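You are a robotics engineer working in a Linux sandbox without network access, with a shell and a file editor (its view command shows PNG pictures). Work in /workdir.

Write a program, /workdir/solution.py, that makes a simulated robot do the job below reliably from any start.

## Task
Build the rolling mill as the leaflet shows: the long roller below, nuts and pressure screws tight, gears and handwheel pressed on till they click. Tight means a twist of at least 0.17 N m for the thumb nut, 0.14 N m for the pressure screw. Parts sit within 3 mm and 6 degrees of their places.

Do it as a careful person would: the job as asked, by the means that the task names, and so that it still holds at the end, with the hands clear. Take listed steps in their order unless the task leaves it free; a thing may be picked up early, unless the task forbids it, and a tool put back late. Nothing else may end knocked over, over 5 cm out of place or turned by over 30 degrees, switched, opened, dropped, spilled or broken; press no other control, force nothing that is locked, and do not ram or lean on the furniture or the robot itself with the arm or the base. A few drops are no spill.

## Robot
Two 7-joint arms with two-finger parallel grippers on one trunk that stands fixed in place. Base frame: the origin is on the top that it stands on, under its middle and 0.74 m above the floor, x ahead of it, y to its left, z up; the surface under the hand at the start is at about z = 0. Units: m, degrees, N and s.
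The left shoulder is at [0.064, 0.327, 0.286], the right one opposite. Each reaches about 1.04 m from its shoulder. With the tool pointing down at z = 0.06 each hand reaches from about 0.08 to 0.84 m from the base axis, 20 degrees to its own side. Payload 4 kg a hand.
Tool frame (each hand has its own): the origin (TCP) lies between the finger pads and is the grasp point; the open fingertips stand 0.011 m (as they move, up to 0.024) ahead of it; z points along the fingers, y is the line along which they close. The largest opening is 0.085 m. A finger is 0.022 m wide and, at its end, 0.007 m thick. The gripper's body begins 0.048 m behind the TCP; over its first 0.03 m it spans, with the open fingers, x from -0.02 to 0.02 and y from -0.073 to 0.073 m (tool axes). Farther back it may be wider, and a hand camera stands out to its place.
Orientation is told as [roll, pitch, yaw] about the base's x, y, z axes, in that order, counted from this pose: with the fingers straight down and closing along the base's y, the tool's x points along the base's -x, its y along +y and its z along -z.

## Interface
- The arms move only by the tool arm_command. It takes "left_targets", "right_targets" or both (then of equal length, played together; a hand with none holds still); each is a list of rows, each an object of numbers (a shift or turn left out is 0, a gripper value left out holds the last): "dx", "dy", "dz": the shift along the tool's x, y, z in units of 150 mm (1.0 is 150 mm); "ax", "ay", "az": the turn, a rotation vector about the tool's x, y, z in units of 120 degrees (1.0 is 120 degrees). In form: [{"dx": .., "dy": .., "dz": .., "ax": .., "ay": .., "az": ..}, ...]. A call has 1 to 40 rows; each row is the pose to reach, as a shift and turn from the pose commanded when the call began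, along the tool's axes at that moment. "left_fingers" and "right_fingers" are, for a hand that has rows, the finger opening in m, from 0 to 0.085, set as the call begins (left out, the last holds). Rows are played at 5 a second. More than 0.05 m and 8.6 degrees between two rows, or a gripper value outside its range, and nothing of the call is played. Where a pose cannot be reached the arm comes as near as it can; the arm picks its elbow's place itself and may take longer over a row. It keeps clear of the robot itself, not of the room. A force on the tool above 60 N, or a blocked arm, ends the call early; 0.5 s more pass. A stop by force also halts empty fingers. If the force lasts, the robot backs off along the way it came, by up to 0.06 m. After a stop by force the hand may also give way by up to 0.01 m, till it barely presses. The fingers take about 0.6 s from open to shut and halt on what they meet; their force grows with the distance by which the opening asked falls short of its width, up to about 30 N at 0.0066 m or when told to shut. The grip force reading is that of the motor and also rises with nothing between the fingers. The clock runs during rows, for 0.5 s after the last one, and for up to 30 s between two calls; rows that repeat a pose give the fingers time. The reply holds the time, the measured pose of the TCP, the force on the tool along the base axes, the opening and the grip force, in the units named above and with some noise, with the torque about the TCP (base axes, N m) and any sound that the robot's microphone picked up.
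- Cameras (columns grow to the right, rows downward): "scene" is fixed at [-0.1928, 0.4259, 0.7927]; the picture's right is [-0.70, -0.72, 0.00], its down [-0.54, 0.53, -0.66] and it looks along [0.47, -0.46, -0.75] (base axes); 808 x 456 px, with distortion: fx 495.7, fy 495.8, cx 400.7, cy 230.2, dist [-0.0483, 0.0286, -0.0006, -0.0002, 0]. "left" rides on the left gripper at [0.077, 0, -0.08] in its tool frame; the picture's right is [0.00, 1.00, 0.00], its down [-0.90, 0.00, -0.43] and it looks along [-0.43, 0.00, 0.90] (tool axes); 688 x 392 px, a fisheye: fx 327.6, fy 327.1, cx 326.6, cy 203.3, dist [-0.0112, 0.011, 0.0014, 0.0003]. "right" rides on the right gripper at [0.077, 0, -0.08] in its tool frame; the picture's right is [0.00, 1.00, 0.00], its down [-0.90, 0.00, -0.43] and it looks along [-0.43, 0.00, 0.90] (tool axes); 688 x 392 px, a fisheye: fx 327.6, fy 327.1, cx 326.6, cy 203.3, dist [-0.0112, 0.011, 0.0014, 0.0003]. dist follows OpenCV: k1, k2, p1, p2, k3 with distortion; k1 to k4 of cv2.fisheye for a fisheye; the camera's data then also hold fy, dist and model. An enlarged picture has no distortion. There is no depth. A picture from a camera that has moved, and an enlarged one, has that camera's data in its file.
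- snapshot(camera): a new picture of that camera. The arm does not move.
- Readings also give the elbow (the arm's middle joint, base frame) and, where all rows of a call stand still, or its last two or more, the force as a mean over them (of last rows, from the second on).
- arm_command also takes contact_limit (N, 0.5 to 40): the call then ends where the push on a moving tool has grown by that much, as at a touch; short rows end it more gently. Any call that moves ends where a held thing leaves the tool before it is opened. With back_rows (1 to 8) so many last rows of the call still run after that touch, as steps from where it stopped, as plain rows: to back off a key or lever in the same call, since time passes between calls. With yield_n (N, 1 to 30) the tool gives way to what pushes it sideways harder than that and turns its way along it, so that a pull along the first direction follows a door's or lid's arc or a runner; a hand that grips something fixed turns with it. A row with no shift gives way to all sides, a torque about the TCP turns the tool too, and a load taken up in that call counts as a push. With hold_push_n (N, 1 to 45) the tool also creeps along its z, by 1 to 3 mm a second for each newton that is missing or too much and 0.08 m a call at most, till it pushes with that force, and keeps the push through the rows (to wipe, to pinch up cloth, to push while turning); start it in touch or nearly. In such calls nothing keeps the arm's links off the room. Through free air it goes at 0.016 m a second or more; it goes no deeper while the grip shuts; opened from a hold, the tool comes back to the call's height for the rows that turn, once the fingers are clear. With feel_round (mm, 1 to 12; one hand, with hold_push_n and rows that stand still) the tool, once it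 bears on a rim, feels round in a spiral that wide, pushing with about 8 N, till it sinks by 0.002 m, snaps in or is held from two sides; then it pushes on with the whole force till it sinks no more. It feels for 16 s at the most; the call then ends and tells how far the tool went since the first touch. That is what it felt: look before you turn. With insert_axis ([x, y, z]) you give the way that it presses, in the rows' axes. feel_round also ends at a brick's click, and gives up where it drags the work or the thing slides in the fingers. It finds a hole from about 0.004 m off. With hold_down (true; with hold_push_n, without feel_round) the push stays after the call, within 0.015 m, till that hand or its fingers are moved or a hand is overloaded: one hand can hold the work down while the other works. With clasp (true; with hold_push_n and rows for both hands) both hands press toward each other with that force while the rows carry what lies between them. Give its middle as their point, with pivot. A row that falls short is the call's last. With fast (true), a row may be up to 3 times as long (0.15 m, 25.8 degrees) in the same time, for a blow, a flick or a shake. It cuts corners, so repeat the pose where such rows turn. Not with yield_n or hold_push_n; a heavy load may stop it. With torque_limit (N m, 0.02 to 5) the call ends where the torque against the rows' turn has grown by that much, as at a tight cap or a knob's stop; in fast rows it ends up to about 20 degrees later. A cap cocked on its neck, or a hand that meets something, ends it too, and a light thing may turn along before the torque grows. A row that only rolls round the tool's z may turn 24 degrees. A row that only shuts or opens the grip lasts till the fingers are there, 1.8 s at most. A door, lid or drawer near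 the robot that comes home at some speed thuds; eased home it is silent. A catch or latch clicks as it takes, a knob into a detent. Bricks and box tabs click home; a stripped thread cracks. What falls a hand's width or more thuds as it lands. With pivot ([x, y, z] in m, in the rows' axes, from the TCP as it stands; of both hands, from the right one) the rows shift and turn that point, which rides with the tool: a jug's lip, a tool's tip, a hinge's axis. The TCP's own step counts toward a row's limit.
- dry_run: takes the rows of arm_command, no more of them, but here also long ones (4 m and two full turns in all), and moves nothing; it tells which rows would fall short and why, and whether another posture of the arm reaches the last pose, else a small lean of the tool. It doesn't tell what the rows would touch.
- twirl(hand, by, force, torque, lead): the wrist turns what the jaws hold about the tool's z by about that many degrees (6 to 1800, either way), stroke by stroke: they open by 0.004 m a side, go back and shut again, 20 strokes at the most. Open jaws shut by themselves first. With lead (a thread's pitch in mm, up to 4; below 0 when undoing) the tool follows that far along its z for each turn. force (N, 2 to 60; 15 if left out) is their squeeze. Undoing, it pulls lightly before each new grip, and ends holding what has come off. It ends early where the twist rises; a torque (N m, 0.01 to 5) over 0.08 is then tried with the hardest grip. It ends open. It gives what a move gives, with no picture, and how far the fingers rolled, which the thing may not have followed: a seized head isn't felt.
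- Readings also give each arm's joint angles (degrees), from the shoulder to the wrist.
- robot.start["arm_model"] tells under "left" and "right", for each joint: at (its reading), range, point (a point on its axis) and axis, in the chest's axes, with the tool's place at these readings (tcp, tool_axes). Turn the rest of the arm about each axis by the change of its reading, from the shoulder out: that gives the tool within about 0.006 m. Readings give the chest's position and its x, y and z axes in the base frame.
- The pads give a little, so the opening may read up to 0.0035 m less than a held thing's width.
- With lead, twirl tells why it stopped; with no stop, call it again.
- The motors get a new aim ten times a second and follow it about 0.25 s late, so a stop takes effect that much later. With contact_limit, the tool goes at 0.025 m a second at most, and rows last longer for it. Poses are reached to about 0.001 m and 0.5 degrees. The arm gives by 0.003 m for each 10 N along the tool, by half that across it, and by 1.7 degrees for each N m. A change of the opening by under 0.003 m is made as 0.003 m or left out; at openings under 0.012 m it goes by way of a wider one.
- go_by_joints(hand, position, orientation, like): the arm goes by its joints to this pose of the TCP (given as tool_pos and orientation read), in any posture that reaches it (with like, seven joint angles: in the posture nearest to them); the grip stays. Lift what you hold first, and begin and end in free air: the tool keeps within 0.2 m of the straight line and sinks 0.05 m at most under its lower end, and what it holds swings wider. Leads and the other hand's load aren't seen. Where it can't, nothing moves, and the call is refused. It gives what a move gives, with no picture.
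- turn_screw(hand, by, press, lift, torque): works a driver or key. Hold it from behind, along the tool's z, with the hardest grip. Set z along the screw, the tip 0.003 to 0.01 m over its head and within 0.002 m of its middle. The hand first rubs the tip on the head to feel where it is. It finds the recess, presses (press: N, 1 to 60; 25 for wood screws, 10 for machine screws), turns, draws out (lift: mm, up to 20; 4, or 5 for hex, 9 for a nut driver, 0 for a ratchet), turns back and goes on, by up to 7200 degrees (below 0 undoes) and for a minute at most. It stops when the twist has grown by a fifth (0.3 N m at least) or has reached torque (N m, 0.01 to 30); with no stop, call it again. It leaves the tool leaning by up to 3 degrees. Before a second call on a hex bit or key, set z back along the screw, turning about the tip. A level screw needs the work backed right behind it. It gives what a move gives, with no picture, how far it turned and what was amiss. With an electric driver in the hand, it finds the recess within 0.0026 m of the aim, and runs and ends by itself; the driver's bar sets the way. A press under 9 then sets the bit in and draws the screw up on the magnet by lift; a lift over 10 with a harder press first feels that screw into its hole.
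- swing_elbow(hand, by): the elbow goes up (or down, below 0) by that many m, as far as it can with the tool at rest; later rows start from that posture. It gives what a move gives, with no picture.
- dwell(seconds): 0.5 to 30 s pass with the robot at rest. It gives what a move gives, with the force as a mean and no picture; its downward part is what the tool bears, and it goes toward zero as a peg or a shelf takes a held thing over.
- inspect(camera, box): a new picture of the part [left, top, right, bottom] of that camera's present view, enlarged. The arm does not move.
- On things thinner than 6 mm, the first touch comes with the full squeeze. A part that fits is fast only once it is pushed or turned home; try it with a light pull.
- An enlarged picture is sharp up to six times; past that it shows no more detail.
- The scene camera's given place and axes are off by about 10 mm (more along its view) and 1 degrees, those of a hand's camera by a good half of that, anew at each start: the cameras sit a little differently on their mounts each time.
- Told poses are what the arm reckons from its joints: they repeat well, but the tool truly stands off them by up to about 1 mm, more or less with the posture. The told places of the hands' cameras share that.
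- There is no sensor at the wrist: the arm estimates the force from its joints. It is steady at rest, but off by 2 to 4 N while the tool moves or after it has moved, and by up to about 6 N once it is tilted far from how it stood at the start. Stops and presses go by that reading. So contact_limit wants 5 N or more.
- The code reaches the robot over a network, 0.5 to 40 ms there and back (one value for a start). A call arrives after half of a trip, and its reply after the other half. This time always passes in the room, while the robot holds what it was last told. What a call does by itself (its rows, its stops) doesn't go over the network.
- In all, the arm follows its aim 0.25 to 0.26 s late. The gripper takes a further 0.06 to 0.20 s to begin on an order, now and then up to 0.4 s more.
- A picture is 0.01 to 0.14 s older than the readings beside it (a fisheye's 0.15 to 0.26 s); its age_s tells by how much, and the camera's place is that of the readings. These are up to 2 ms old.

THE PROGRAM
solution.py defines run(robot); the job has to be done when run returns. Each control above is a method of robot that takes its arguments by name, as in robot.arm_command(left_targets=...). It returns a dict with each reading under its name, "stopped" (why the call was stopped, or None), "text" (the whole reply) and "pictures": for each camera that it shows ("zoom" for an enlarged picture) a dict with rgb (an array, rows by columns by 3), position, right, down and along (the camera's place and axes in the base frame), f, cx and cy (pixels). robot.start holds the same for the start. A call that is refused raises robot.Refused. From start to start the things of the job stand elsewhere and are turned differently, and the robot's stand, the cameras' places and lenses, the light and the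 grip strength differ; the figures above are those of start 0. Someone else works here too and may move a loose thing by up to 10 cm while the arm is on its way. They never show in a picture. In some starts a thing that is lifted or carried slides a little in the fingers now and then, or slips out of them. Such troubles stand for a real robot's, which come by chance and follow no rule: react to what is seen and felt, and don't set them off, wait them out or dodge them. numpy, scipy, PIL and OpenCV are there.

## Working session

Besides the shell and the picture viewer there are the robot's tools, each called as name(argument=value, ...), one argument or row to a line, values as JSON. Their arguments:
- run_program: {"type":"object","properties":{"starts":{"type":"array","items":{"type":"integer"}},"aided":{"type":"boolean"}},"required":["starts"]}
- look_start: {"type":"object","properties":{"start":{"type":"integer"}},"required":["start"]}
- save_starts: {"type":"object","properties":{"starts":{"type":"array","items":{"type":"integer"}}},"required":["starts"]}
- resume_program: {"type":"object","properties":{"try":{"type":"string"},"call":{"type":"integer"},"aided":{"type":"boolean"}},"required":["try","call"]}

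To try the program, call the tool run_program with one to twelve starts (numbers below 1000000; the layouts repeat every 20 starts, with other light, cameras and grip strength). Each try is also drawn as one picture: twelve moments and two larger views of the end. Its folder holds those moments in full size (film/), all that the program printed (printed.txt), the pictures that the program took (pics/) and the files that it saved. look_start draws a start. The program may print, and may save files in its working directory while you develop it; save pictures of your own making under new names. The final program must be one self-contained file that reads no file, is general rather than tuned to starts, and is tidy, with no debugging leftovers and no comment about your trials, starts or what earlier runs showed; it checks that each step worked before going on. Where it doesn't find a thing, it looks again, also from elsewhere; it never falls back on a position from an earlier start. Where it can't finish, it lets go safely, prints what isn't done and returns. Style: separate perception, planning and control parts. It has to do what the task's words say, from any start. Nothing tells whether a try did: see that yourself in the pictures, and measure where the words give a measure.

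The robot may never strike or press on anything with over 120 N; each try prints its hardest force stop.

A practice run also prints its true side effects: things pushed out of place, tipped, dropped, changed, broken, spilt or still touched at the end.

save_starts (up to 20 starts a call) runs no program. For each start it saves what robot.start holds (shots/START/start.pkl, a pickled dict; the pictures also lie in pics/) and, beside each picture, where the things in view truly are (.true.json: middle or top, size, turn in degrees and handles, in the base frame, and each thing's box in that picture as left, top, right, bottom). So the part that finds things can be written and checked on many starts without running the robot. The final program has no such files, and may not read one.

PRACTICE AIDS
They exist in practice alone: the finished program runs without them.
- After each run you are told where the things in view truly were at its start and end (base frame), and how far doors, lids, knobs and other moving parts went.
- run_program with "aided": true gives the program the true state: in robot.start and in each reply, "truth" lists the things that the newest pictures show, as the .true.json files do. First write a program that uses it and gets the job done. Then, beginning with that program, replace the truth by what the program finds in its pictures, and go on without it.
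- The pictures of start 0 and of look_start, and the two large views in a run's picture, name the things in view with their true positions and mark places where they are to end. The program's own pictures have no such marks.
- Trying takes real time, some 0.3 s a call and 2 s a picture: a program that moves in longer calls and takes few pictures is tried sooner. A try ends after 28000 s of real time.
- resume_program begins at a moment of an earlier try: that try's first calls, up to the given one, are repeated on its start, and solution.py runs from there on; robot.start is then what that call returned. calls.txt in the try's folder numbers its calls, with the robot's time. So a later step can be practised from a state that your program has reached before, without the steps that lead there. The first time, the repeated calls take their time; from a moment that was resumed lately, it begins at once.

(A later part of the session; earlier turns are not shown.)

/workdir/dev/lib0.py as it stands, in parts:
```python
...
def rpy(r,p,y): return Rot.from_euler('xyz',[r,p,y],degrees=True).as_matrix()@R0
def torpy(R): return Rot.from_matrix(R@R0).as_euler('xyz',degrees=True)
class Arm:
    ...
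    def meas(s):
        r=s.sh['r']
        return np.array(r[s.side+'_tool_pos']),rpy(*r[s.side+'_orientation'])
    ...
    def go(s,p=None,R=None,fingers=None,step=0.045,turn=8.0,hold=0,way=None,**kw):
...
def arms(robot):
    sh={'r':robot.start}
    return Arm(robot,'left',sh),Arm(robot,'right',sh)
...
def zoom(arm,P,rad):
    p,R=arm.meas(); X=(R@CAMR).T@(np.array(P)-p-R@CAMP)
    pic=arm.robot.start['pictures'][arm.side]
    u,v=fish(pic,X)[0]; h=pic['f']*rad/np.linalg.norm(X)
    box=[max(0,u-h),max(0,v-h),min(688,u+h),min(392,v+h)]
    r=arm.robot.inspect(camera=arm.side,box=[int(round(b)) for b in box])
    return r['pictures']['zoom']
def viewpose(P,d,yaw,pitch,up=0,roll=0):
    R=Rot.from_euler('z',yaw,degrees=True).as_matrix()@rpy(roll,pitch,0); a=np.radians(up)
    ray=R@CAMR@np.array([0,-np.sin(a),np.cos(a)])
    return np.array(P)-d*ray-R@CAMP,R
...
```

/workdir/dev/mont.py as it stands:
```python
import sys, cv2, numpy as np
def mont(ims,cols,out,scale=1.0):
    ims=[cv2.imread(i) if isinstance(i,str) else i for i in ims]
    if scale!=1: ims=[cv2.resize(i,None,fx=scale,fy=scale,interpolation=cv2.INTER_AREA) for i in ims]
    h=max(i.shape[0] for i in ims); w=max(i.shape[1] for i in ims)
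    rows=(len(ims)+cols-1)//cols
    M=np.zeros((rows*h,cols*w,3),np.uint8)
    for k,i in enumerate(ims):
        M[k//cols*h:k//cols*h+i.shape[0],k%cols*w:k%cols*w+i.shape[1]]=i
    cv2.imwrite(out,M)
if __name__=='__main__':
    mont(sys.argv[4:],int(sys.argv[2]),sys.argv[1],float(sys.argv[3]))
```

View /tmp/a.png

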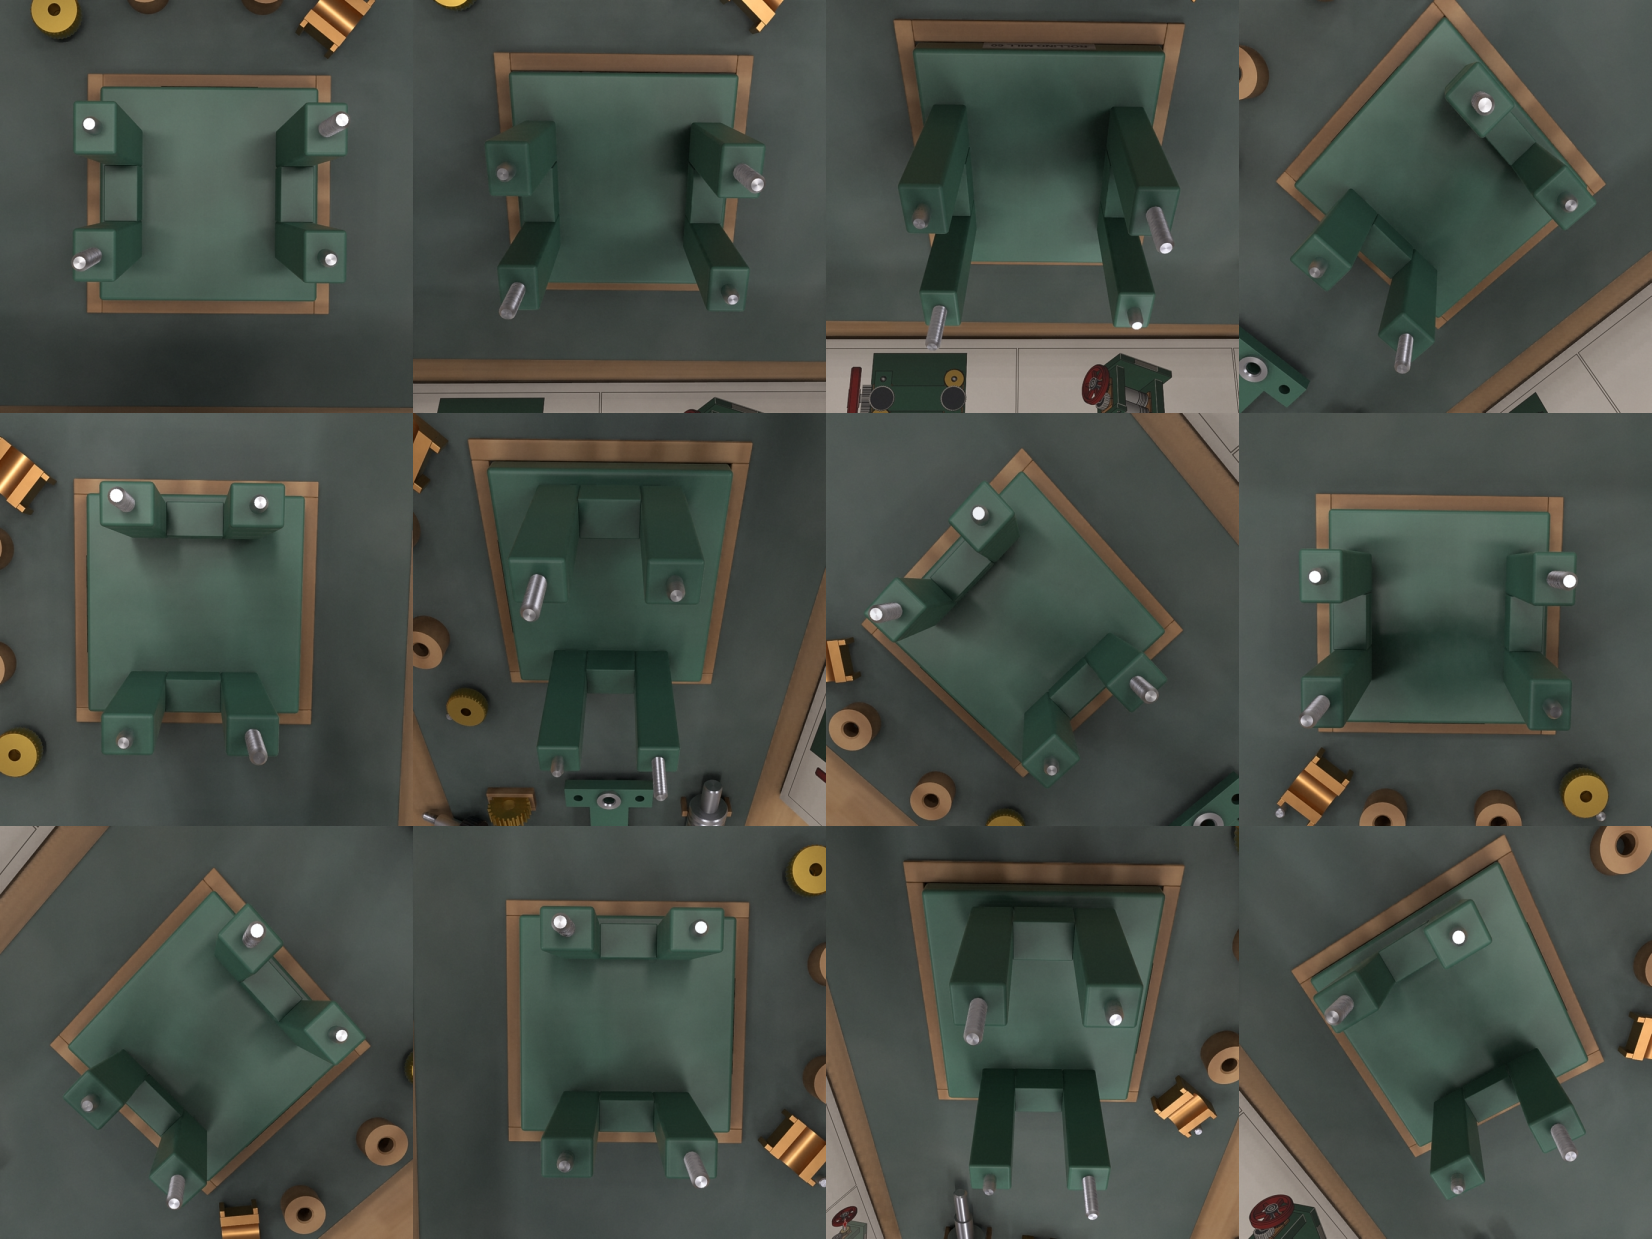

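View /tmp/b.png

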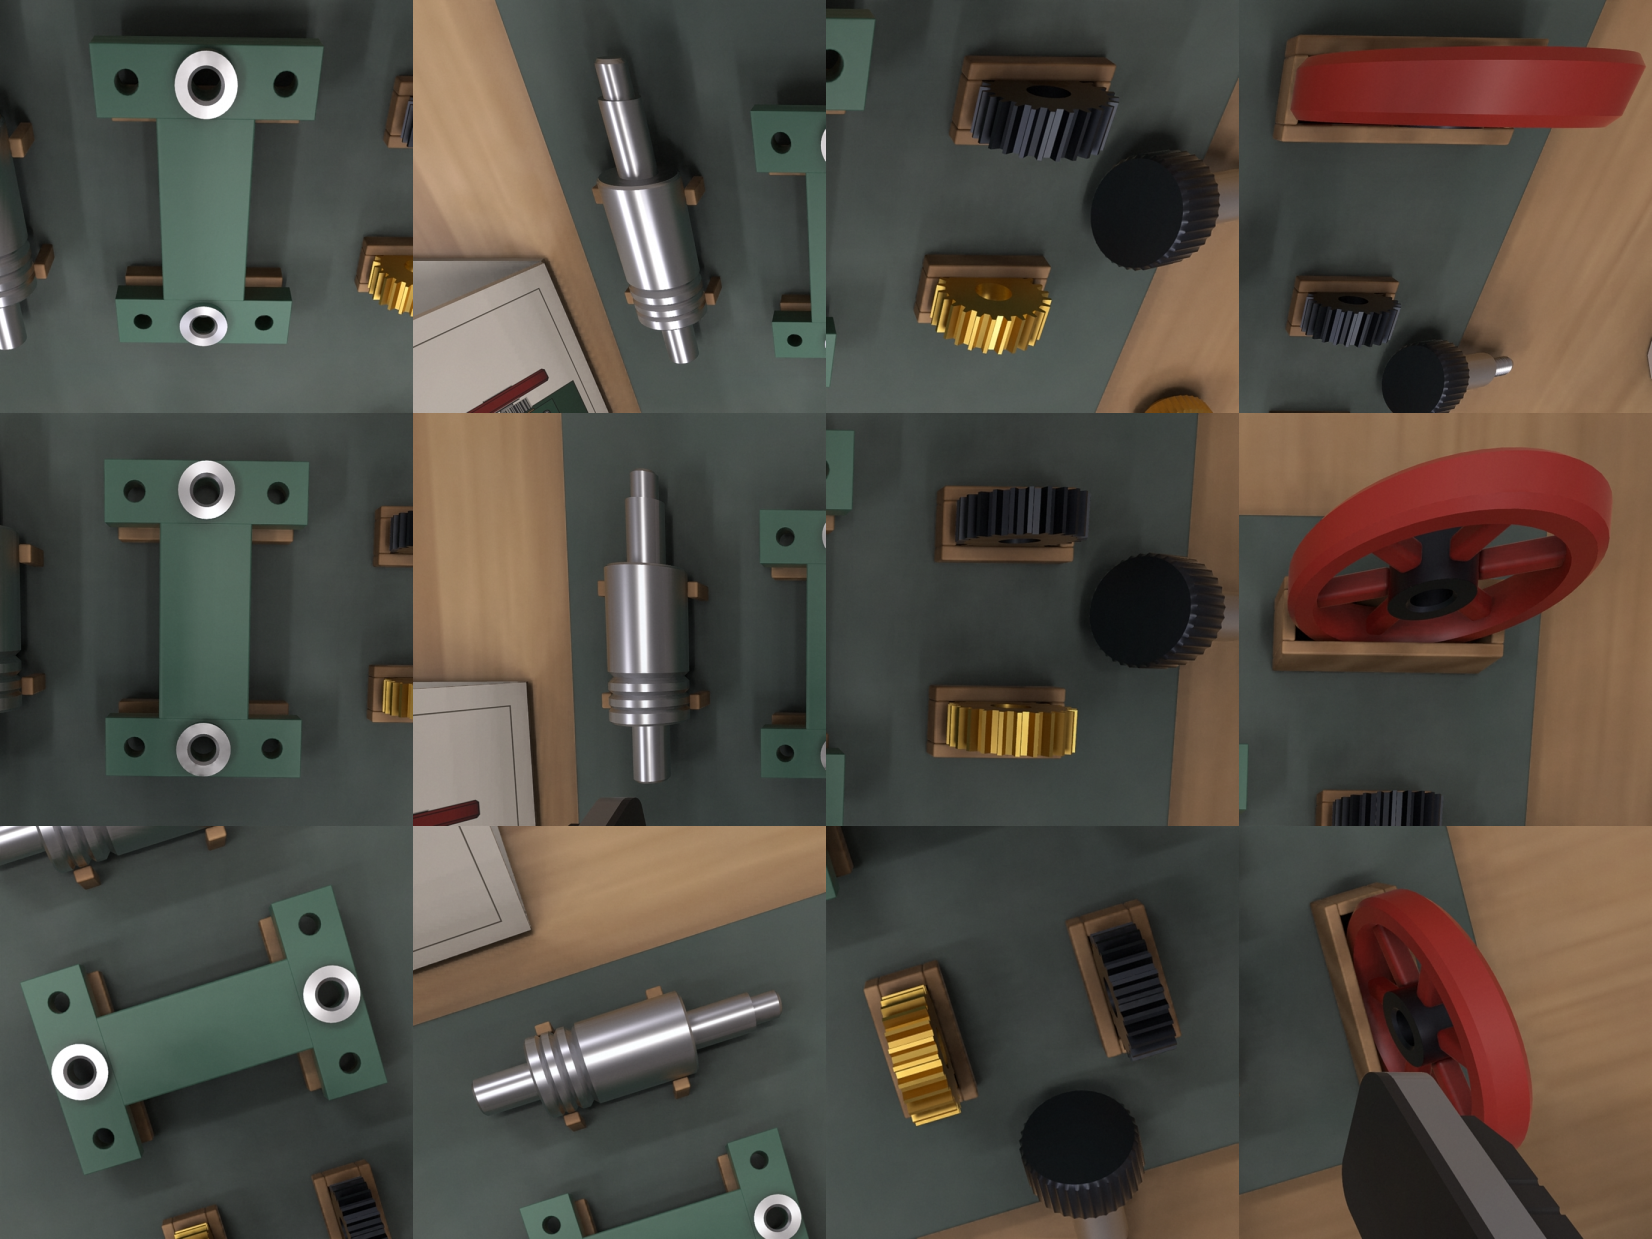

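View /tmp/c.png

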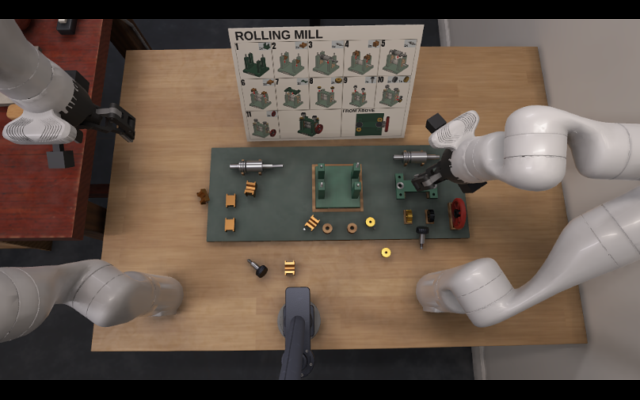

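```bash
cd /workdir/dev && cat > kin0.py <<'EOF'
class Kin:
    def __init__(s,start,side):
        m=start['arm_model'][side]
        s.C=np.array(start['chest axes']).T; s.c=np.array(start['chest position'])
        s.at=np.array(m['at']); s.lim=np.array(m['range']); s.pt=np.array(m['point'])@s.C.T+s.c
        s.ax=np.array(m['axis'])@s.C.T; s.ax/=np.linalg.norm(s.ax,axis=1)[:,None]
        s.tcp=s.C@np.array(m['tcp'])+s.c; s.A=s.C@np.array(m['tool_axes']).T
        u,_,v=np.linalg.svd(s.A); s.A=u@v
    def fk(s,q):
        R=np.eye(3);t=np.zeros(3);P=[];A=[]
        Rs=Rot.from_rotvec(s.ax*np.radians(np.array(q)-s.at)[:,None]).as_matrix()
        for i in range(7):
            P.append(R@s.pt[i]+t);A.append(R@s.ax[i])
            t=t+R@(s.pt[i]-Rs[i]@s.pt[i]); R=R@Rs[i]
        return R@s.tcp+t,R@s.A,np.array(P),np.array(A)
    def ik(s,p,Q,q,n=60,w=np.ones(7),ref=None):
        q=np.array(q,float)
        for i in range(n):
            x,R,P,A=s.fk(q)
            e=np.r_[p-x,0.3*Rot.from_matrix(Q@R.T).as_rotvec()]
            J=np.r_[np.cross(A,x-P).T,0.3*A.T]
            Ji=(J/w).T@np.linalg.inv((J/w)@J.T+1e-6*np.eye(6))
            d=Ji@e
            if ref is not None: d+=(np.eye(7)-Ji@J)@(np.radians(ref(q)))
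            d*=min(1,0.2/np.abs(d).max())
            q=q+np.degrees(d)
            if np.abs(d).max()<1e-5: break
        return q,np.linalg.norm(e)
EOF
cat lib0.py kin0.py > /tmp/l.py; cd /workdir; cat >> /tmp/l.py <<'EOF'
st=pickle.load(open('shots/1/start.pkl','rb'))
D=pickle.load(open('runs/005_start1/D.pkl','rb'))
K=Kin(st,'right')
for k in ['left','right']:
    KK=Kin(st,k); x,R,P,A=KK.fk(np.zeros(7)); print(k,x,R,P,A,sep='\n')
prev=None
for d in D[:12]+D[12::4]:
    r=d[3]; q=r['right_joint angles']; x,R,P,A=K.fk(q)
    p=np.array(r['right_tool_pos']);Q=rpy(*r['right_orientation'])
    s=''
    if prev is not None:
        qq=prev[0]
        for t in np.linspace(0,1,21)[1:]:
            qq,_=K.ik(prev[1]+(p-prev[1])*t,prev[2]@Rot.from_rotvec(Rot.from_matrix(prev[2].T@Q).as_rotvec()*t).as_matrix(),qq)
        s=np.round(qq-q,1)
    prev=(q,p,Q)
    print(np.round((x-p)*1e3,1),np.round(np.degrees(Rot.from_matrix(R.T@Q).magnitude()),2),q,s)
EOF
python3 /tmp/l.py
```

```text
left
[0.0603 0.3285 1.3304]
[[-1.     -0.0001 -0.0001]
 [ 0.0001 -1.      0.0001]
 [-0.0001  0.0001  1.    ]]
[[0.0603 0.3299 0.1574]
 [0.0602 0.3353 0.2857]
 [0.0603 0.3416 0.4961]
 [0.0602 0.3353 0.7065]
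 [0.0603 0.329  0.915 ]
 [0.0603 0.3288 1.0209]
 [0.0602 0.3285 1.1883]]
[[ 0.      0.     -1.    ]
 [ 0.0001  1.      0.    ]
 [-0.      0.      1.    ]
 [ 0.0001  1.     -0.    ]
 [-0.      0.      1.    ]
 [ 0.0002  1.     -0.0001]
 [-0.0001  0.      1.    ]]
right
[ 0.0604 -0.3287  1.3302]
[[-1.      0.      0.0001]
 [-0.     -1.     -0.    ]
 [ 0.0001 -0.      1.    ]]
[[ 0.0601 -0.3301  0.1574]
 [ 0.0602 -0.3355  0.2857]
 [ 0.0601 -0.3419  0.4961]
 [ 0.0602 -0.3355  0.7064]
 [ 0.0602 -0.3291  0.9148]
 [ 0.0602 -0.3289  1.0207]
 [ 0.0603 -0.3287  1.1881]]
[[ 0.      0.      1.    ]
 [ 0.0002  1.      0.    ]
 [-0.0001 -0.     -1.    ]
 [ 0.0002  1.     -0.    ]
 [-0.     -0.0001 -1.    ]
 [ 0.0001  1.     -0.    ]
 [-0.0001  0.     -1.    ]]
[-0.2 -0.4  0. ] 0.09 [-4.3, 43.9, -58.3, 86.6, 17.1, 85.0, 124.9] 
[ 0.3 -0.  -0. ] 0.03 [-6.3, 24.4, -61.4, 106.8, 23.7, 63.0, 116.0] [-0.  -0.  -0.1  0.   0.   0.  -0.1]
[ 0.4 -0.8 -0.3] 0.1 [0.6, 7.8, -62.1, 122.8, 33.3, 48.6, 96.8] [ 0.5 -0.2  0.6 -0.  -0.3 -0.1  0.3]
[ 0.2 -0.7  0.2] 0.1 [-2.3, 19.5, -51.9, 108.5, 17.4, 60.4, 78.5] [-0.2  0.2 -0.5  0.   0.2 -0.  -0.3]
[ 0.  -0.3  0.1] 0.01 [-23.9, 10.6, -50.4, 121.6, -14.3, 43.7, 74.5] [-1.   0.3 -1.4 -0.   0.7 -0.1 -0.7]
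[ 0.  -0.1 -0.4] 0.06 [31.3, 27.9, -32.1, 93.7, 23.8, 81.7, 19.9] [-3.3  1.2 -5.4 -0.1  2.1  1.1 -2.4]
[ 0.2 -0.2 -0.1] 0.15 [12.0, 2.2, -27.2, 124.0, 0.1, 44.2, 5.8] [ 0.4 -0.   0.4  0.  -0.  -0.   0.1]
[-0.2 -0.7 -0.5] 0.13 [25.1, 5.5, -34.9, 124.4, 29.4, 44.6, -79.4] [ 2.9 -0.3  3.1  0.  -0.5 -0.3  0.5]
[ 0.1 -0.4 -0.1] 0.07 [34.7, 15.1, -25.2, 109.6, 18.6, 60.5, -114.0] [-3.4  0.6 -4.4 -0.1  1.4  0.4 -1.5]
[ 0.6 -0.5  0.1] 0.09 [43.3, 25.7, -13.6, 95.4, 17.3, 77.2, -153.0] [-0.2  0.  -0.4 -0.   0.1  0.  -0.1]
[0.1 0.5 0.6] 0.08 [0.9, 5.6, -21.2, 121.1, -22.4, 48.0, -97.5] [ 7.3 -0.4  7.9  0.3 -1.1  0.3  1.2]
[ 0.   0.1 -0.2] 0.08 [32.0, 14.2, -11.0, 107.5, 3.1, 58.7, -164.3] [-6.5  0.6 -8.1 -0.2  2.6  0.2 -2.7]
[-0.2 -0.2 -0.1] 0.1 [-33.8, 9.3, -25.8, 129.5, -15.4, 45.4, -70.5] [24.1 -1.6 27.1  0.7 -5.4  1.6  6.6]
[-0.3 -0.4 -0.2] 0.19 [27.5, 20.7, -8.6, 125.9, 25.9, 48.9, -145.6] [-10.1   1.3 -13.   -0.4   5.    2.4  -5.8]
[ 0.4 -0.1  0.1] 0.09 [-60.0, 26.2, -111.9, 145.1, 57.0, 54.2, -109.2] [ 79.3 -34.  103.4   1.1 -30.5 -24.1  41.9]
[ 0.4 -0.   0.3] 0.1 [-65.3, 50.4, -129.2, 136.2, 52.2, 77.0, -68.4] [ 0.1  0.   0.1  0.  -0.   0.  -0. ]
[ 0.5 -0.5 -0.2] 0.14 [-63.3, 54.9, -130.7, 134.7, 52.2, 81.6, -55.9] [ 0.4  0.3 -0.3  0.  -0.   0.4 -0.3]
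[ 0.2 -0.6 -0.4] 0.05 [-61.0, 53.3, -130.0, 134.6, 52.3, 81.1, -54.9] [ 0.3  0.1 -0.1 -0.  -0.   0.2 -0.2]
```

```bash
cd /workdir/dev && cat >> kin0.py <<'EOF'
def posture(K,p,Q):
    _,_,P,A=K.fk(np.zeros(7)); sg=np.sign(A[:,2]); S=np.array([P[0,0],P[0,1],P[1,2]])
    w=p-0.3096*Q[:,2]-S; d=np.linalg.norm(w); a,b=0.4208,0.3143
    c=(d*d-a*a-b*b)/(2*a*b)
    if abs(c)>1: return None
    q4=np.arccos(c); az=np.arctan2(w[1],w[0]); q2=np.arctan2(np.hypot(w[0],w[1]),w[2])-np.arctan2(b*np.sin(q4),a+b*c)
    M=Rot.from_euler('ZY',[az,q2+q4]).as_matrix().T@Q@np.diag([-1,-1,1.])
    e=Rot.from_matrix(M).as_euler('ZYZ')
    return np.degrees([az*sg[0],q2,0,q4,e[0]*sg[4],e[1],e[2]*sg[6]])
def jgo(A,p,Q,tag=''):
    q=posture(A.K,np.array(p),Q); t=time.time(); t0=A.sh['r']['time_s']
    try:
        r=A.robot.go_by_joints(hand=A.side,position=[float(x) for x in p],orientation=[float(x) for x in torpy(Q)],like=[float(x) for x in q])
    except A.robot.Refused as e:
        print(tag,'REFUSED',e,np.round(q)); return False
    A.sh['r']=r; A.p,A.R=np.array(p),Q
    x,R=A.meas()
    print(tag,'sim %.1f real %.1f'%(r['time_s']-t0,time.time()-t),'err',np.round((x-p)*1e3,1),'%.2f'%np.degrees(Rot.from_matrix(R.T@Q).magnitude()),'q',np.round(q),'dq',np.round(np.array(r[A.side+'_joint angles'])-q,1),r['stopped'])
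    return True
EOF
cat > e3.py <<'EOF'
def run(robot):
    L,R=arms(robot); D=[]
    for A in (L,R): A.K=Kin(robot.start,A.side)
    def shot(A,targets,d,yaw,pitch,up=0):
        p,Q=viewpose(targets[0][1],d,yaw,pitch,up)
        if jgo(A,p,Q,targets[0][0]+str((yaw,pitch))):
            A.go(hold=2)
            for name,P,rad in targets: D.append((name,A.side,zoom(A,P,rad),A.sh['r']))
    jgo(R,[0.45,-0.42,0.36],rpy(0,0,-90)); print(R.sh['r']['text'])
    jgo(L,[0.33,0.1,0.30],rpy(0,0,0))
    F=[('frame',[0.33,-0.1,0.07],0.085)]
    for v in [(.25,0,25,0),(.24,0,-15,15),(.25,90,20,0),(.25,180,20,0),(.24,270,0,10)]: shot(L,F,*v)
    T=[('block',[0.232,-0.033,0.019],0.03),('cups',[0.215,-0.1,0.02],0.06),('nut',[0.232,-0.177,0.02],0.025),('tall',[0.122,0.023,0.015],0.03),('screw',[0.128,0.107,0.01],0.04)]
    for v in [(.2,270,0,20),(.2,180,0,20),(.2,90,0,20),(.2,0,10,20)]: shot(L,T,*v)
    T=[('tall',[0.122,0.023,0.015],0.03),('screw',[0.128,0.107,0.01],0.04)]
    for v in [(.19,180,-10,25),(.19,215,0,20)]: shot(L,T,*v)
    jgo(L,[0.33,0.0,0.25],rpy(0,0,180))
    T=[('long',[0.36,0.085,0.027],0.1)]
    for v in [(.22,180,20,0),(.22,90,10,10),(.22,0,20,0)]: shot(L,T,*v)
    jgo(L,[0.33,0.0,0.3],rpy(0,0,90))
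    # side views of the gripper, by the other hand
    jgo(L,[0.33,0.25,0.3],rpy(0,0,90))
    jgo(R,[0.36,-0.2,0.28],rpy(0,0,-90))
    for yaw,op in [(-90,0.085),(-90,0.05),(-90,0.025),(-90,0.0),(0,0.085),(-180,0.085),(-180,0.025)]:
        jgo(R,[0.36,-0.2,0.28],rpy(0,0,yaw)); R.go(fingers=op,hold=5)
        shot(L,[('grip',[0.36,-0.2,0.33],0.1),('grip',[0.36,-0.2,0.42],0.15)],.33,270,-60,0)
    pickle.dump(D,open('D.pkl','wb'))
EOF
cat lib0.py kin0.py e3.py > ../solution.py
```

```text
(no output)
```

run_program(
  starts=[1],
)

```text
start 1: the program crashed; ended at 34 s after 24 calls; force stops 0; side effects: none; picture: runs/006_start1/film.png
truly, at the start (base frame, m): short bearing block middle [0.232, -0.033, 0.019], turned 51.0 degrees; tall bearing block middle [0.122, 0.023, 0.015], turned 90.0 degrees; short bearing block middle [0.23, 0.172, 0.019], turned -90.0 degrees; short bearing block middle [0.306, 0.246, 0.013], turned 114.0 degrees; tall bearing block middle [0.32, 0.121, 0.027], turned -99.0 degrees; short bearing block middle [0.292, 0.172, 0.019], turned -90.0 degrees; long roller middle [0.38, 0.108, 0.027], turned 180.0 degrees; short roller middle [0.4, -0.304, 0.027], turned 180.0 degrees; top bridge middle [0.323, -0.298, 0.027], turned -90.0 degrees; brass gear middle [0.245, -0.274, 0.027], turned 180.0 degrees; black gear middle [0.245, -0.329, 0.027], turned 180.0 degrees; handwheel middle [0.245, -0.39, 0.05], turned 180.0 degrees; thumb nut middle [0.232, -0.177, 0.02], turned -167.0 degrees; pressure screw middle [0.19, -0.304, 0.02], turned 178.0 degrees; thumb nut middle [0.157, -0.214, 0.008], turned -7.0 degrees; pressure screw middle [0.128, 0.107, 0.01], turned 89.0 degrees
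truly, at the end (base frame, m): short bearing block middle [0.232, -0.033, 0.019], turned 51.0 degrees; tall bearing block middle [0.122, 0.023, 0.015], turned 90.0 degrees; short bearing block middle [0.23, 0.172, 0.019], turned -90.0 degrees; short bearing block middle [0.306, 0.246, 0.013], turned 114.0 degrees; tall bearing block middle [0.32, 0.121, 0.027], turned -99.0 degrees; short bearing block middle [0.292, 0.172, 0.019], turned -90.0 degrees; long roller middle [0.38, 0.108, 0.027], turned 180.0 degrees; short roller middle [0.4, -0.304, 0.027], turned 180.0 degrees; top bridge middle [0.323, -0.298, 0.027], turned -90.0 degrees; brass gear middle [0.245, -0.274, 0.027], turned 180.0 degrees; black gear middle [0.245, -0.329, 0.027], turned 180.0 degrees; handwheel middle [0.245, -0.39, 0.05], turned 180.0 degrees; thumb nut middle [0.232, -0.177, 0.02], turned -167.0 degrees; pressure screw middle [0.19, -0.304, 0.02], turned 178.0 degrees; thumb nut middle [0.157, -0.214, 0.008], turned -7.0 degrees; pressure screw middle [0.128, 0.107, 0.01], turned 89.0 degrees

left_finger_force: 0.1
left_joint angles: [0.2, 17.6, -35.5, 80.4, 10.2, 85.3, 144.5]
left_elbow: [0.1842, 0.3363, 0.6881]
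right_tool_pos: [0.4498, -0.4203, 0.3595]
right_orientation: [-0.2, 0.0, -90.1]
right_ft_force: [2.4, -0.9, -0.5]
right_torque: [0.21, 0.25, -0.19]
right_opening: 0.0851
right_finger_force: 0.0
right_joint angles: [-14.0, 12.1, -1.1, 83.1, 0.3, 85.0, 102.9]
right_elbow: [0.1441, -0.3571, 0.697]
chest position: [0.0002, -0.0001, 0.2857]
chest axes: [[1.0, 0.0, 0.0], [0.0, 1.0, 0.0], [0.0, 0.0, 1.0]]
 sim 2.4 real 0.6 err [-0.1  0.   0.2] 0.14 q [ 40.   7.   0. 100.   0.  73. 140.] dq [-2.2  0.2 -2.5 -0.2  0.5  0.1 -0.5] None
frame(0, 25) sim 2.5 real 1.0 err [-0.6 -0.1 -0.6] 0.35 q [ 45.  47.   0.  58. -17.  94. 137.] dq [ 0.3 -0.1  0.6  0.2 -0.3 -0.1  0.1] None
frame(0, -15) sim 2.5 real 0.6 err [-0.1  0.1 -0.3] 0.22 q [ 67.  26.   0.  90.  16.  59. 105.] dq [-0.7  0.2 -0.8 -0.3  0.4  0.3 -0. ] None
frame(90, 20) sim 3.2 real 0.9 err [0.8 0.4 0.5] 0.35 q [ 48.  20.   0. 103. -19.  43.  54.] dq [-0.8  0.1 -0.5 -0.1 -0.2  0.1  0.5] None
frame(180, 20) sim 7.6 real 2.1 err [ 0.1  0.3 -0.2] 0.32 q [ 72.  25.   0.  95.  23.  56. -84.] dq [-0.1 -0.1  0.4  0.  -0.5 -0.4  1. ] None
frame(270, 0) sim 4.0 real 1.0 err [0.  0.1 0.3] 0.22 q [  59.   32.    0.   78.    0.   69. -149.] dq [ 0.2  0.2  0.4 -0.3 -0.2  0.4  0.2] None
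block(270, 0) sim 1.7 real 0.5 err [-0.1  0.1 -0.1] 0.10 q [  68.   30.    0.   99.    0.   50. -158.] dq [-0.2 -0.1  0.   0.1 -0.1 -0.2  0.3] None
Traceback (most recent call last):
  File "solution.py", line 135, in run
    for v in [(.2,270,0,20),(.2,180,0,20),(.2,90,0,20),(.2,0,10,20)]: shot(L,T,*v)
                                                                      ~~~~^^^^^^^^
  File "solution.py", line 129, in shot
    for name,P,rad in targets: D.append((name,A.side,zoom(A,P,rad),A.sh['r']))
                                                     ~~~~^^^^^^^^^
  File "solution.py", line 61, in zoom
    r=arm.robot.inspect(camera=arm.side,box=[int(round(b)) for b in box])
Refused: -45 is not a number from 0 to 392
```

```bash
cd /workdir/dev && python3 - <<'EOF'
s=open('lib0.py').read()
s=s.replace("    r=arm.robot.inspect(camera=arm.side,box=[int(round(b)) for b in box])","    if box[2]-box[0]<h or box[3]-box[1]<h: return None\n    r=arm.robot.inspect(camera=arm.side,box=[int(round(b)) for b in box])")
open('lib0.py','w').write(s)
s=open('e3.py').read()
s=s.replace("for v in [(.2,270,0,20),(.2,180,0,20),(.2,90,0,20),(.2,0,10,20)]","for v in [(.2,270,-10,10),(.2,180,0,20),(.2,90,-10,15),(.2,0,20,0)]").replace("; print(R.sh['r']['text'])","")
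s=s.replace("pickle.dump(D,","pickle.dump([d for d in D if d[2] is not None],")
open('e3.py','w').write(s)
EOF
cat lib0.py kin0.py e3.py > ../solution.py
```

```text
(no output)
```

run_program(
  starts=[1],
)

```text
start 1: the program ran to its end; ended at 160 s after 106 calls; force stops 0; side effects: none; picture: runs/007_start1/film.png
truly, at the start (base frame, m): short bearing block middle [0.232, -0.033, 0.019], turned 51.0 degrees; tall bearing block middle [0.122, 0.023, 0.015], turned 90.0 degrees; short bearing block middle [0.23, 0.172, 0.019], turned -90.0 degrees; short bearing block middle [0.306, 0.246, 0.013], turned 114.0 degrees; tall bearing block middle [0.32, 0.121, 0.027], turned -99.0 degrees; short bearing block middle [0.292, 0.172, 0.019], turned -90.0 degrees; long roller middle [0.38, 0.108, 0.027], turned 180.0 degrees; short roller middle [0.4, -0.304, 0.027], turned 180.0 degrees; top bridge middle [0.323, -0.298, 0.027], turned -90.0 degrees; brass gear middle [0.245, -0.274, 0.027], turned 180.0 degrees; black gear middle [0.245, -0.329, 0.027], turned 180.0 degrees; handwheel middle [0.245, -0.39, 0.05], turned 180.0 degrees; thumb nut middle [0.232, -0.177, 0.02], turned -167.0 degrees; pressure screw middle [0.19, -0.304, 0.02], turned 178.0 degrees; thumb nut middle [0.157, -0.214, 0.008], turned -7.0 degrees; pressure screw middle [0.128, 0.107, 0.01], turned 89.0 degrees
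truly, at the end (base frame, m): short bearing block middle [0.232, -0.033, 0.019], turned 51.0 degrees; tall bearing block middle [0.122, 0.023, 0.015], turned 90.0 degrees; short bearing block middle [0.23, 0.172, 0.019], turned -90.0 degrees; short bearing block middle [0.306, 0.246, 0.013], turned 114.0 degrees; tall bearing block middle [0.32, 0.121, 0.027], turned -99.0 degrees; short bearing block middle [0.292, 0.172, 0.019], turned -90.0 degrees; long roller middle [0.38, 0.108, 0.027], turned 180.0 degrees; short roller middle [0.4, -0.304, 0.027], turned 180.0 degrees; top bridge middle [0.323, -0.298, 0.027], turned -90.0 degrees; brass gear middle [0.245, -0.274, 0.027], turned 180.0 degrees; black gear middle [0.245, -0.329, 0.027], turned 180.0 degrees; handwheel middle [0.245, -0.39, 0.05], turned 180.0 degrees; thumb nut middle [0.232, -0.177, 0.02], turned -167.0 degrees; pressure screw middle [0.19, -0.304, 0.02], turned 178.0 degrees; thumb nut middle [0.157, -0.214, 0.008], turned -7.0 degrees; pressure screw middle [0.128, 0.107, 0.01], turned 89.0 degrees
.  0.4] 0.29 q [ 27.  17.   0. 120. -14.  39.  74.] dq [-2.   0.2 -2.2 -0.4  1.3  0.3 -1.4] None
long(0, 20) sim 4.8 real 1.3 err [-0.  -0.1  0.1] 0.15 q [ 30.  36.   0.  92. -10.  70. 155.] dq [-0.7  0.  -0.9  0.   0.6 -0.2 -0.3] None
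 sim 6.5 real 1.7 err [ 0.  -0.1  0.1] 0.24 q [51. 17.  0. 88.  0. 75. 39.] dq [-0.4  0.2 -0.3 -0.1  0.1  0.1  0.3] None
 sim 2.5 real 0.9 err [0.2 0.2 0.6] 0.22 q [ 16.  -2.   0. 110.   0.  72.  74.] dq [10.2 -0.3 10.   0.1  0.4  0.1 -0.1] None
 sim 2.5 real 0.7 err [-0.2  0.4 -0.2] 0.14 q [ 23.   5.   0. 107.  -0.  68.  67.] dq [-2.5  0.1 -2.3 -0.   0.1 -0.   0.1] None
 sim 0.7 real 0.2 err [ 0.   0.1 -0.1] 0.14 q [ 23.   5.   0. 107.  -0.  68.  67.] dq [-2.6  0.1 -2.3 -0.   0.1 -0.   0.3] None
grip(270, -60) sim 7.6 real 1.8 err [-0.2 -0.2 -0.2] 0.21 q [  8.   5.   0. 117. -67.  69. -64.] dq [ 3.3  0.1  3.8  0.  -0.1  0.7  0.2] None
 sim 0.7 real 0.2 err [ 0.1  0.1 -0.1] 0.14 q [ 23.   5.   0. 107.  -0.  68.  67.] dq [-2.6  0.1 -2.3 -0.   0.1 -0.   0.3] None
grip(270, -60) sim 0.8 real 0.2 err [-0.1 -0.2 -0.2] 0.21 q [  8.   5.   0. 117. -67.  69. -64.] dq [ 3.3  0.1  3.8  0.  -0.1  0.7  0.2] None
 sim 0.7 real 0.2 err [ 0.   0.1 -0.1] 0.14 q [ 23.   5.   0. 107.  -0.  68.  67.] dq [-2.6  0.1 -2.3 -0.   0.1 -0.   0.3] None
grip(270, -60) sim 0.7 real 0.2 err [-0.2 -0.2 -0.2] 0.21 q [  8.   5.   0. 117. -67.  69. -64.] dq [ 3.3  0.1  3.8  0.  -0.1  0.7  0.2] None
 sim 0.8 real 0.2 err [ 0.   0.1 -0.1] 0.14 q [ 23.   5.   0. 107.  -0.  68.  67.] dq [-2.6  0.1 -2.3 -0.   0.1 -0.   0.3] None
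grip(270, -60) sim 0.7 real 0.5 err [-0.2 -0.2 -0.2] 0.21 q [  8.   5.   0. 117. -67.  69. -64.] dq [ 3.3  0.1  3.8  0.  -0.1  0.7  0.2] None
 sim 5.3 real 1.4 err [-0.3  0.4 -0.1] 0.17 q [ 23.   5.   0. 107.  -0.  68. 157.] dq [-1.4 -0.1 -1.3  0.2  0.1 -0.2  0.2] None
grip(270, -60) sim 0.7 real 0.2 err [-0.1 -0.2 -0.2] 0.21 q [  8.   5.   0. 117. -67.  69. -64.] dq [ 3.3  0.1  3.8  0.  -0.1  0.7  0.2] None
 sim 9.8 real 2.5 err [ 0.3  0.3 -0.4] 0.25 q [ 23.   5.   0. 107.  -0.  68. -23.] dq [ 5.7  0.1  6.6  0.1 -0.6  0.2  1.2] None
grip(270, -60) sim 0.9 real 0.2 err [-0.2 -0.3 -0.2] 0.21 q [  8.   5.   0. 117. -67.  69. -64.] dq [ 3.3  0.1  3.8  0.  -0.1  0.7  0.2] None
 sim 1.0 real 0.3 err [ 0.3  0.3 -0.4] 0.25 q [ 23.   5.   0. 107.  -0.  68. -23.] dq [ 5.7  0.1  6.6  0.1 -0.6  0.2  1.2] None
grip(270, -60) sim 0.9 real 0.3 err [-0.2 -0.2 -0.2] 0.21 q [  8.   5.   0. 117. -67.  69. -64.] dq [ 3.3  0.1  3.8  0.  -0.1  0.7  0.2] None
```

```bash
cd /workdir && python3 -c "
import pickle,sys,cv2
sys.path.insert(0,'dev')
from mont import mont
D=pickle.load(open('runs/007_start1/D.pkl','rb'))
print([(i,d[0]) for i,d in enumerate(D)])
def lab(i):
    im=D[i][2]['rgb'][:,:,::-1].copy(); cv2.putText(im,str(i),(10,40),0,1.3,(0,255,255),2); return im
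mont([lab(i) for i,d in enumerate(D) if d[0] in('block','cups','nut','tall','screw','long')],6,'/tmp/a.png',0.42)
mont([lab(i) for i,d in enumerate(D) if d[0]=='grip'],5,'/tmp/b.png',0.48)
"
```

```text
[(0, 'frame'), (1, 'frame'), (2, 'frame'), (3, 'frame'), (4, 'frame'), (5, 'block'), (6, 'cups'), (7, 'nut'), (8, 'tall'), (9, 'block'), (10, 'cups'), (11, 'nut'), (12, 'tall'), (13, 'screw'), (14, 'block'), (15, 'cups'), (16, 'tall'), (17, 'screw'), (18, 'block'), (19, 'cups'), (20, 'nut'), (21, 'tall'), (22, 'screw'), (23, 'tall'), (24, 'screw'), (25, 'tall'), (26, 'screw'), (27, 'long'), (28, 'long'), (29, 'long'), (30, 'grip'), (31, 'grip'), (32, 'grip'), (33, 'grip'), (34, 'grip'), (35, 'grip'), (36, 'grip'), (37, 'grip'), (38, 'grip'), (39, 'grip'), (40, 'grip'), (41, 'grip'), (42, 'grip'), (43, 'grip')]
```

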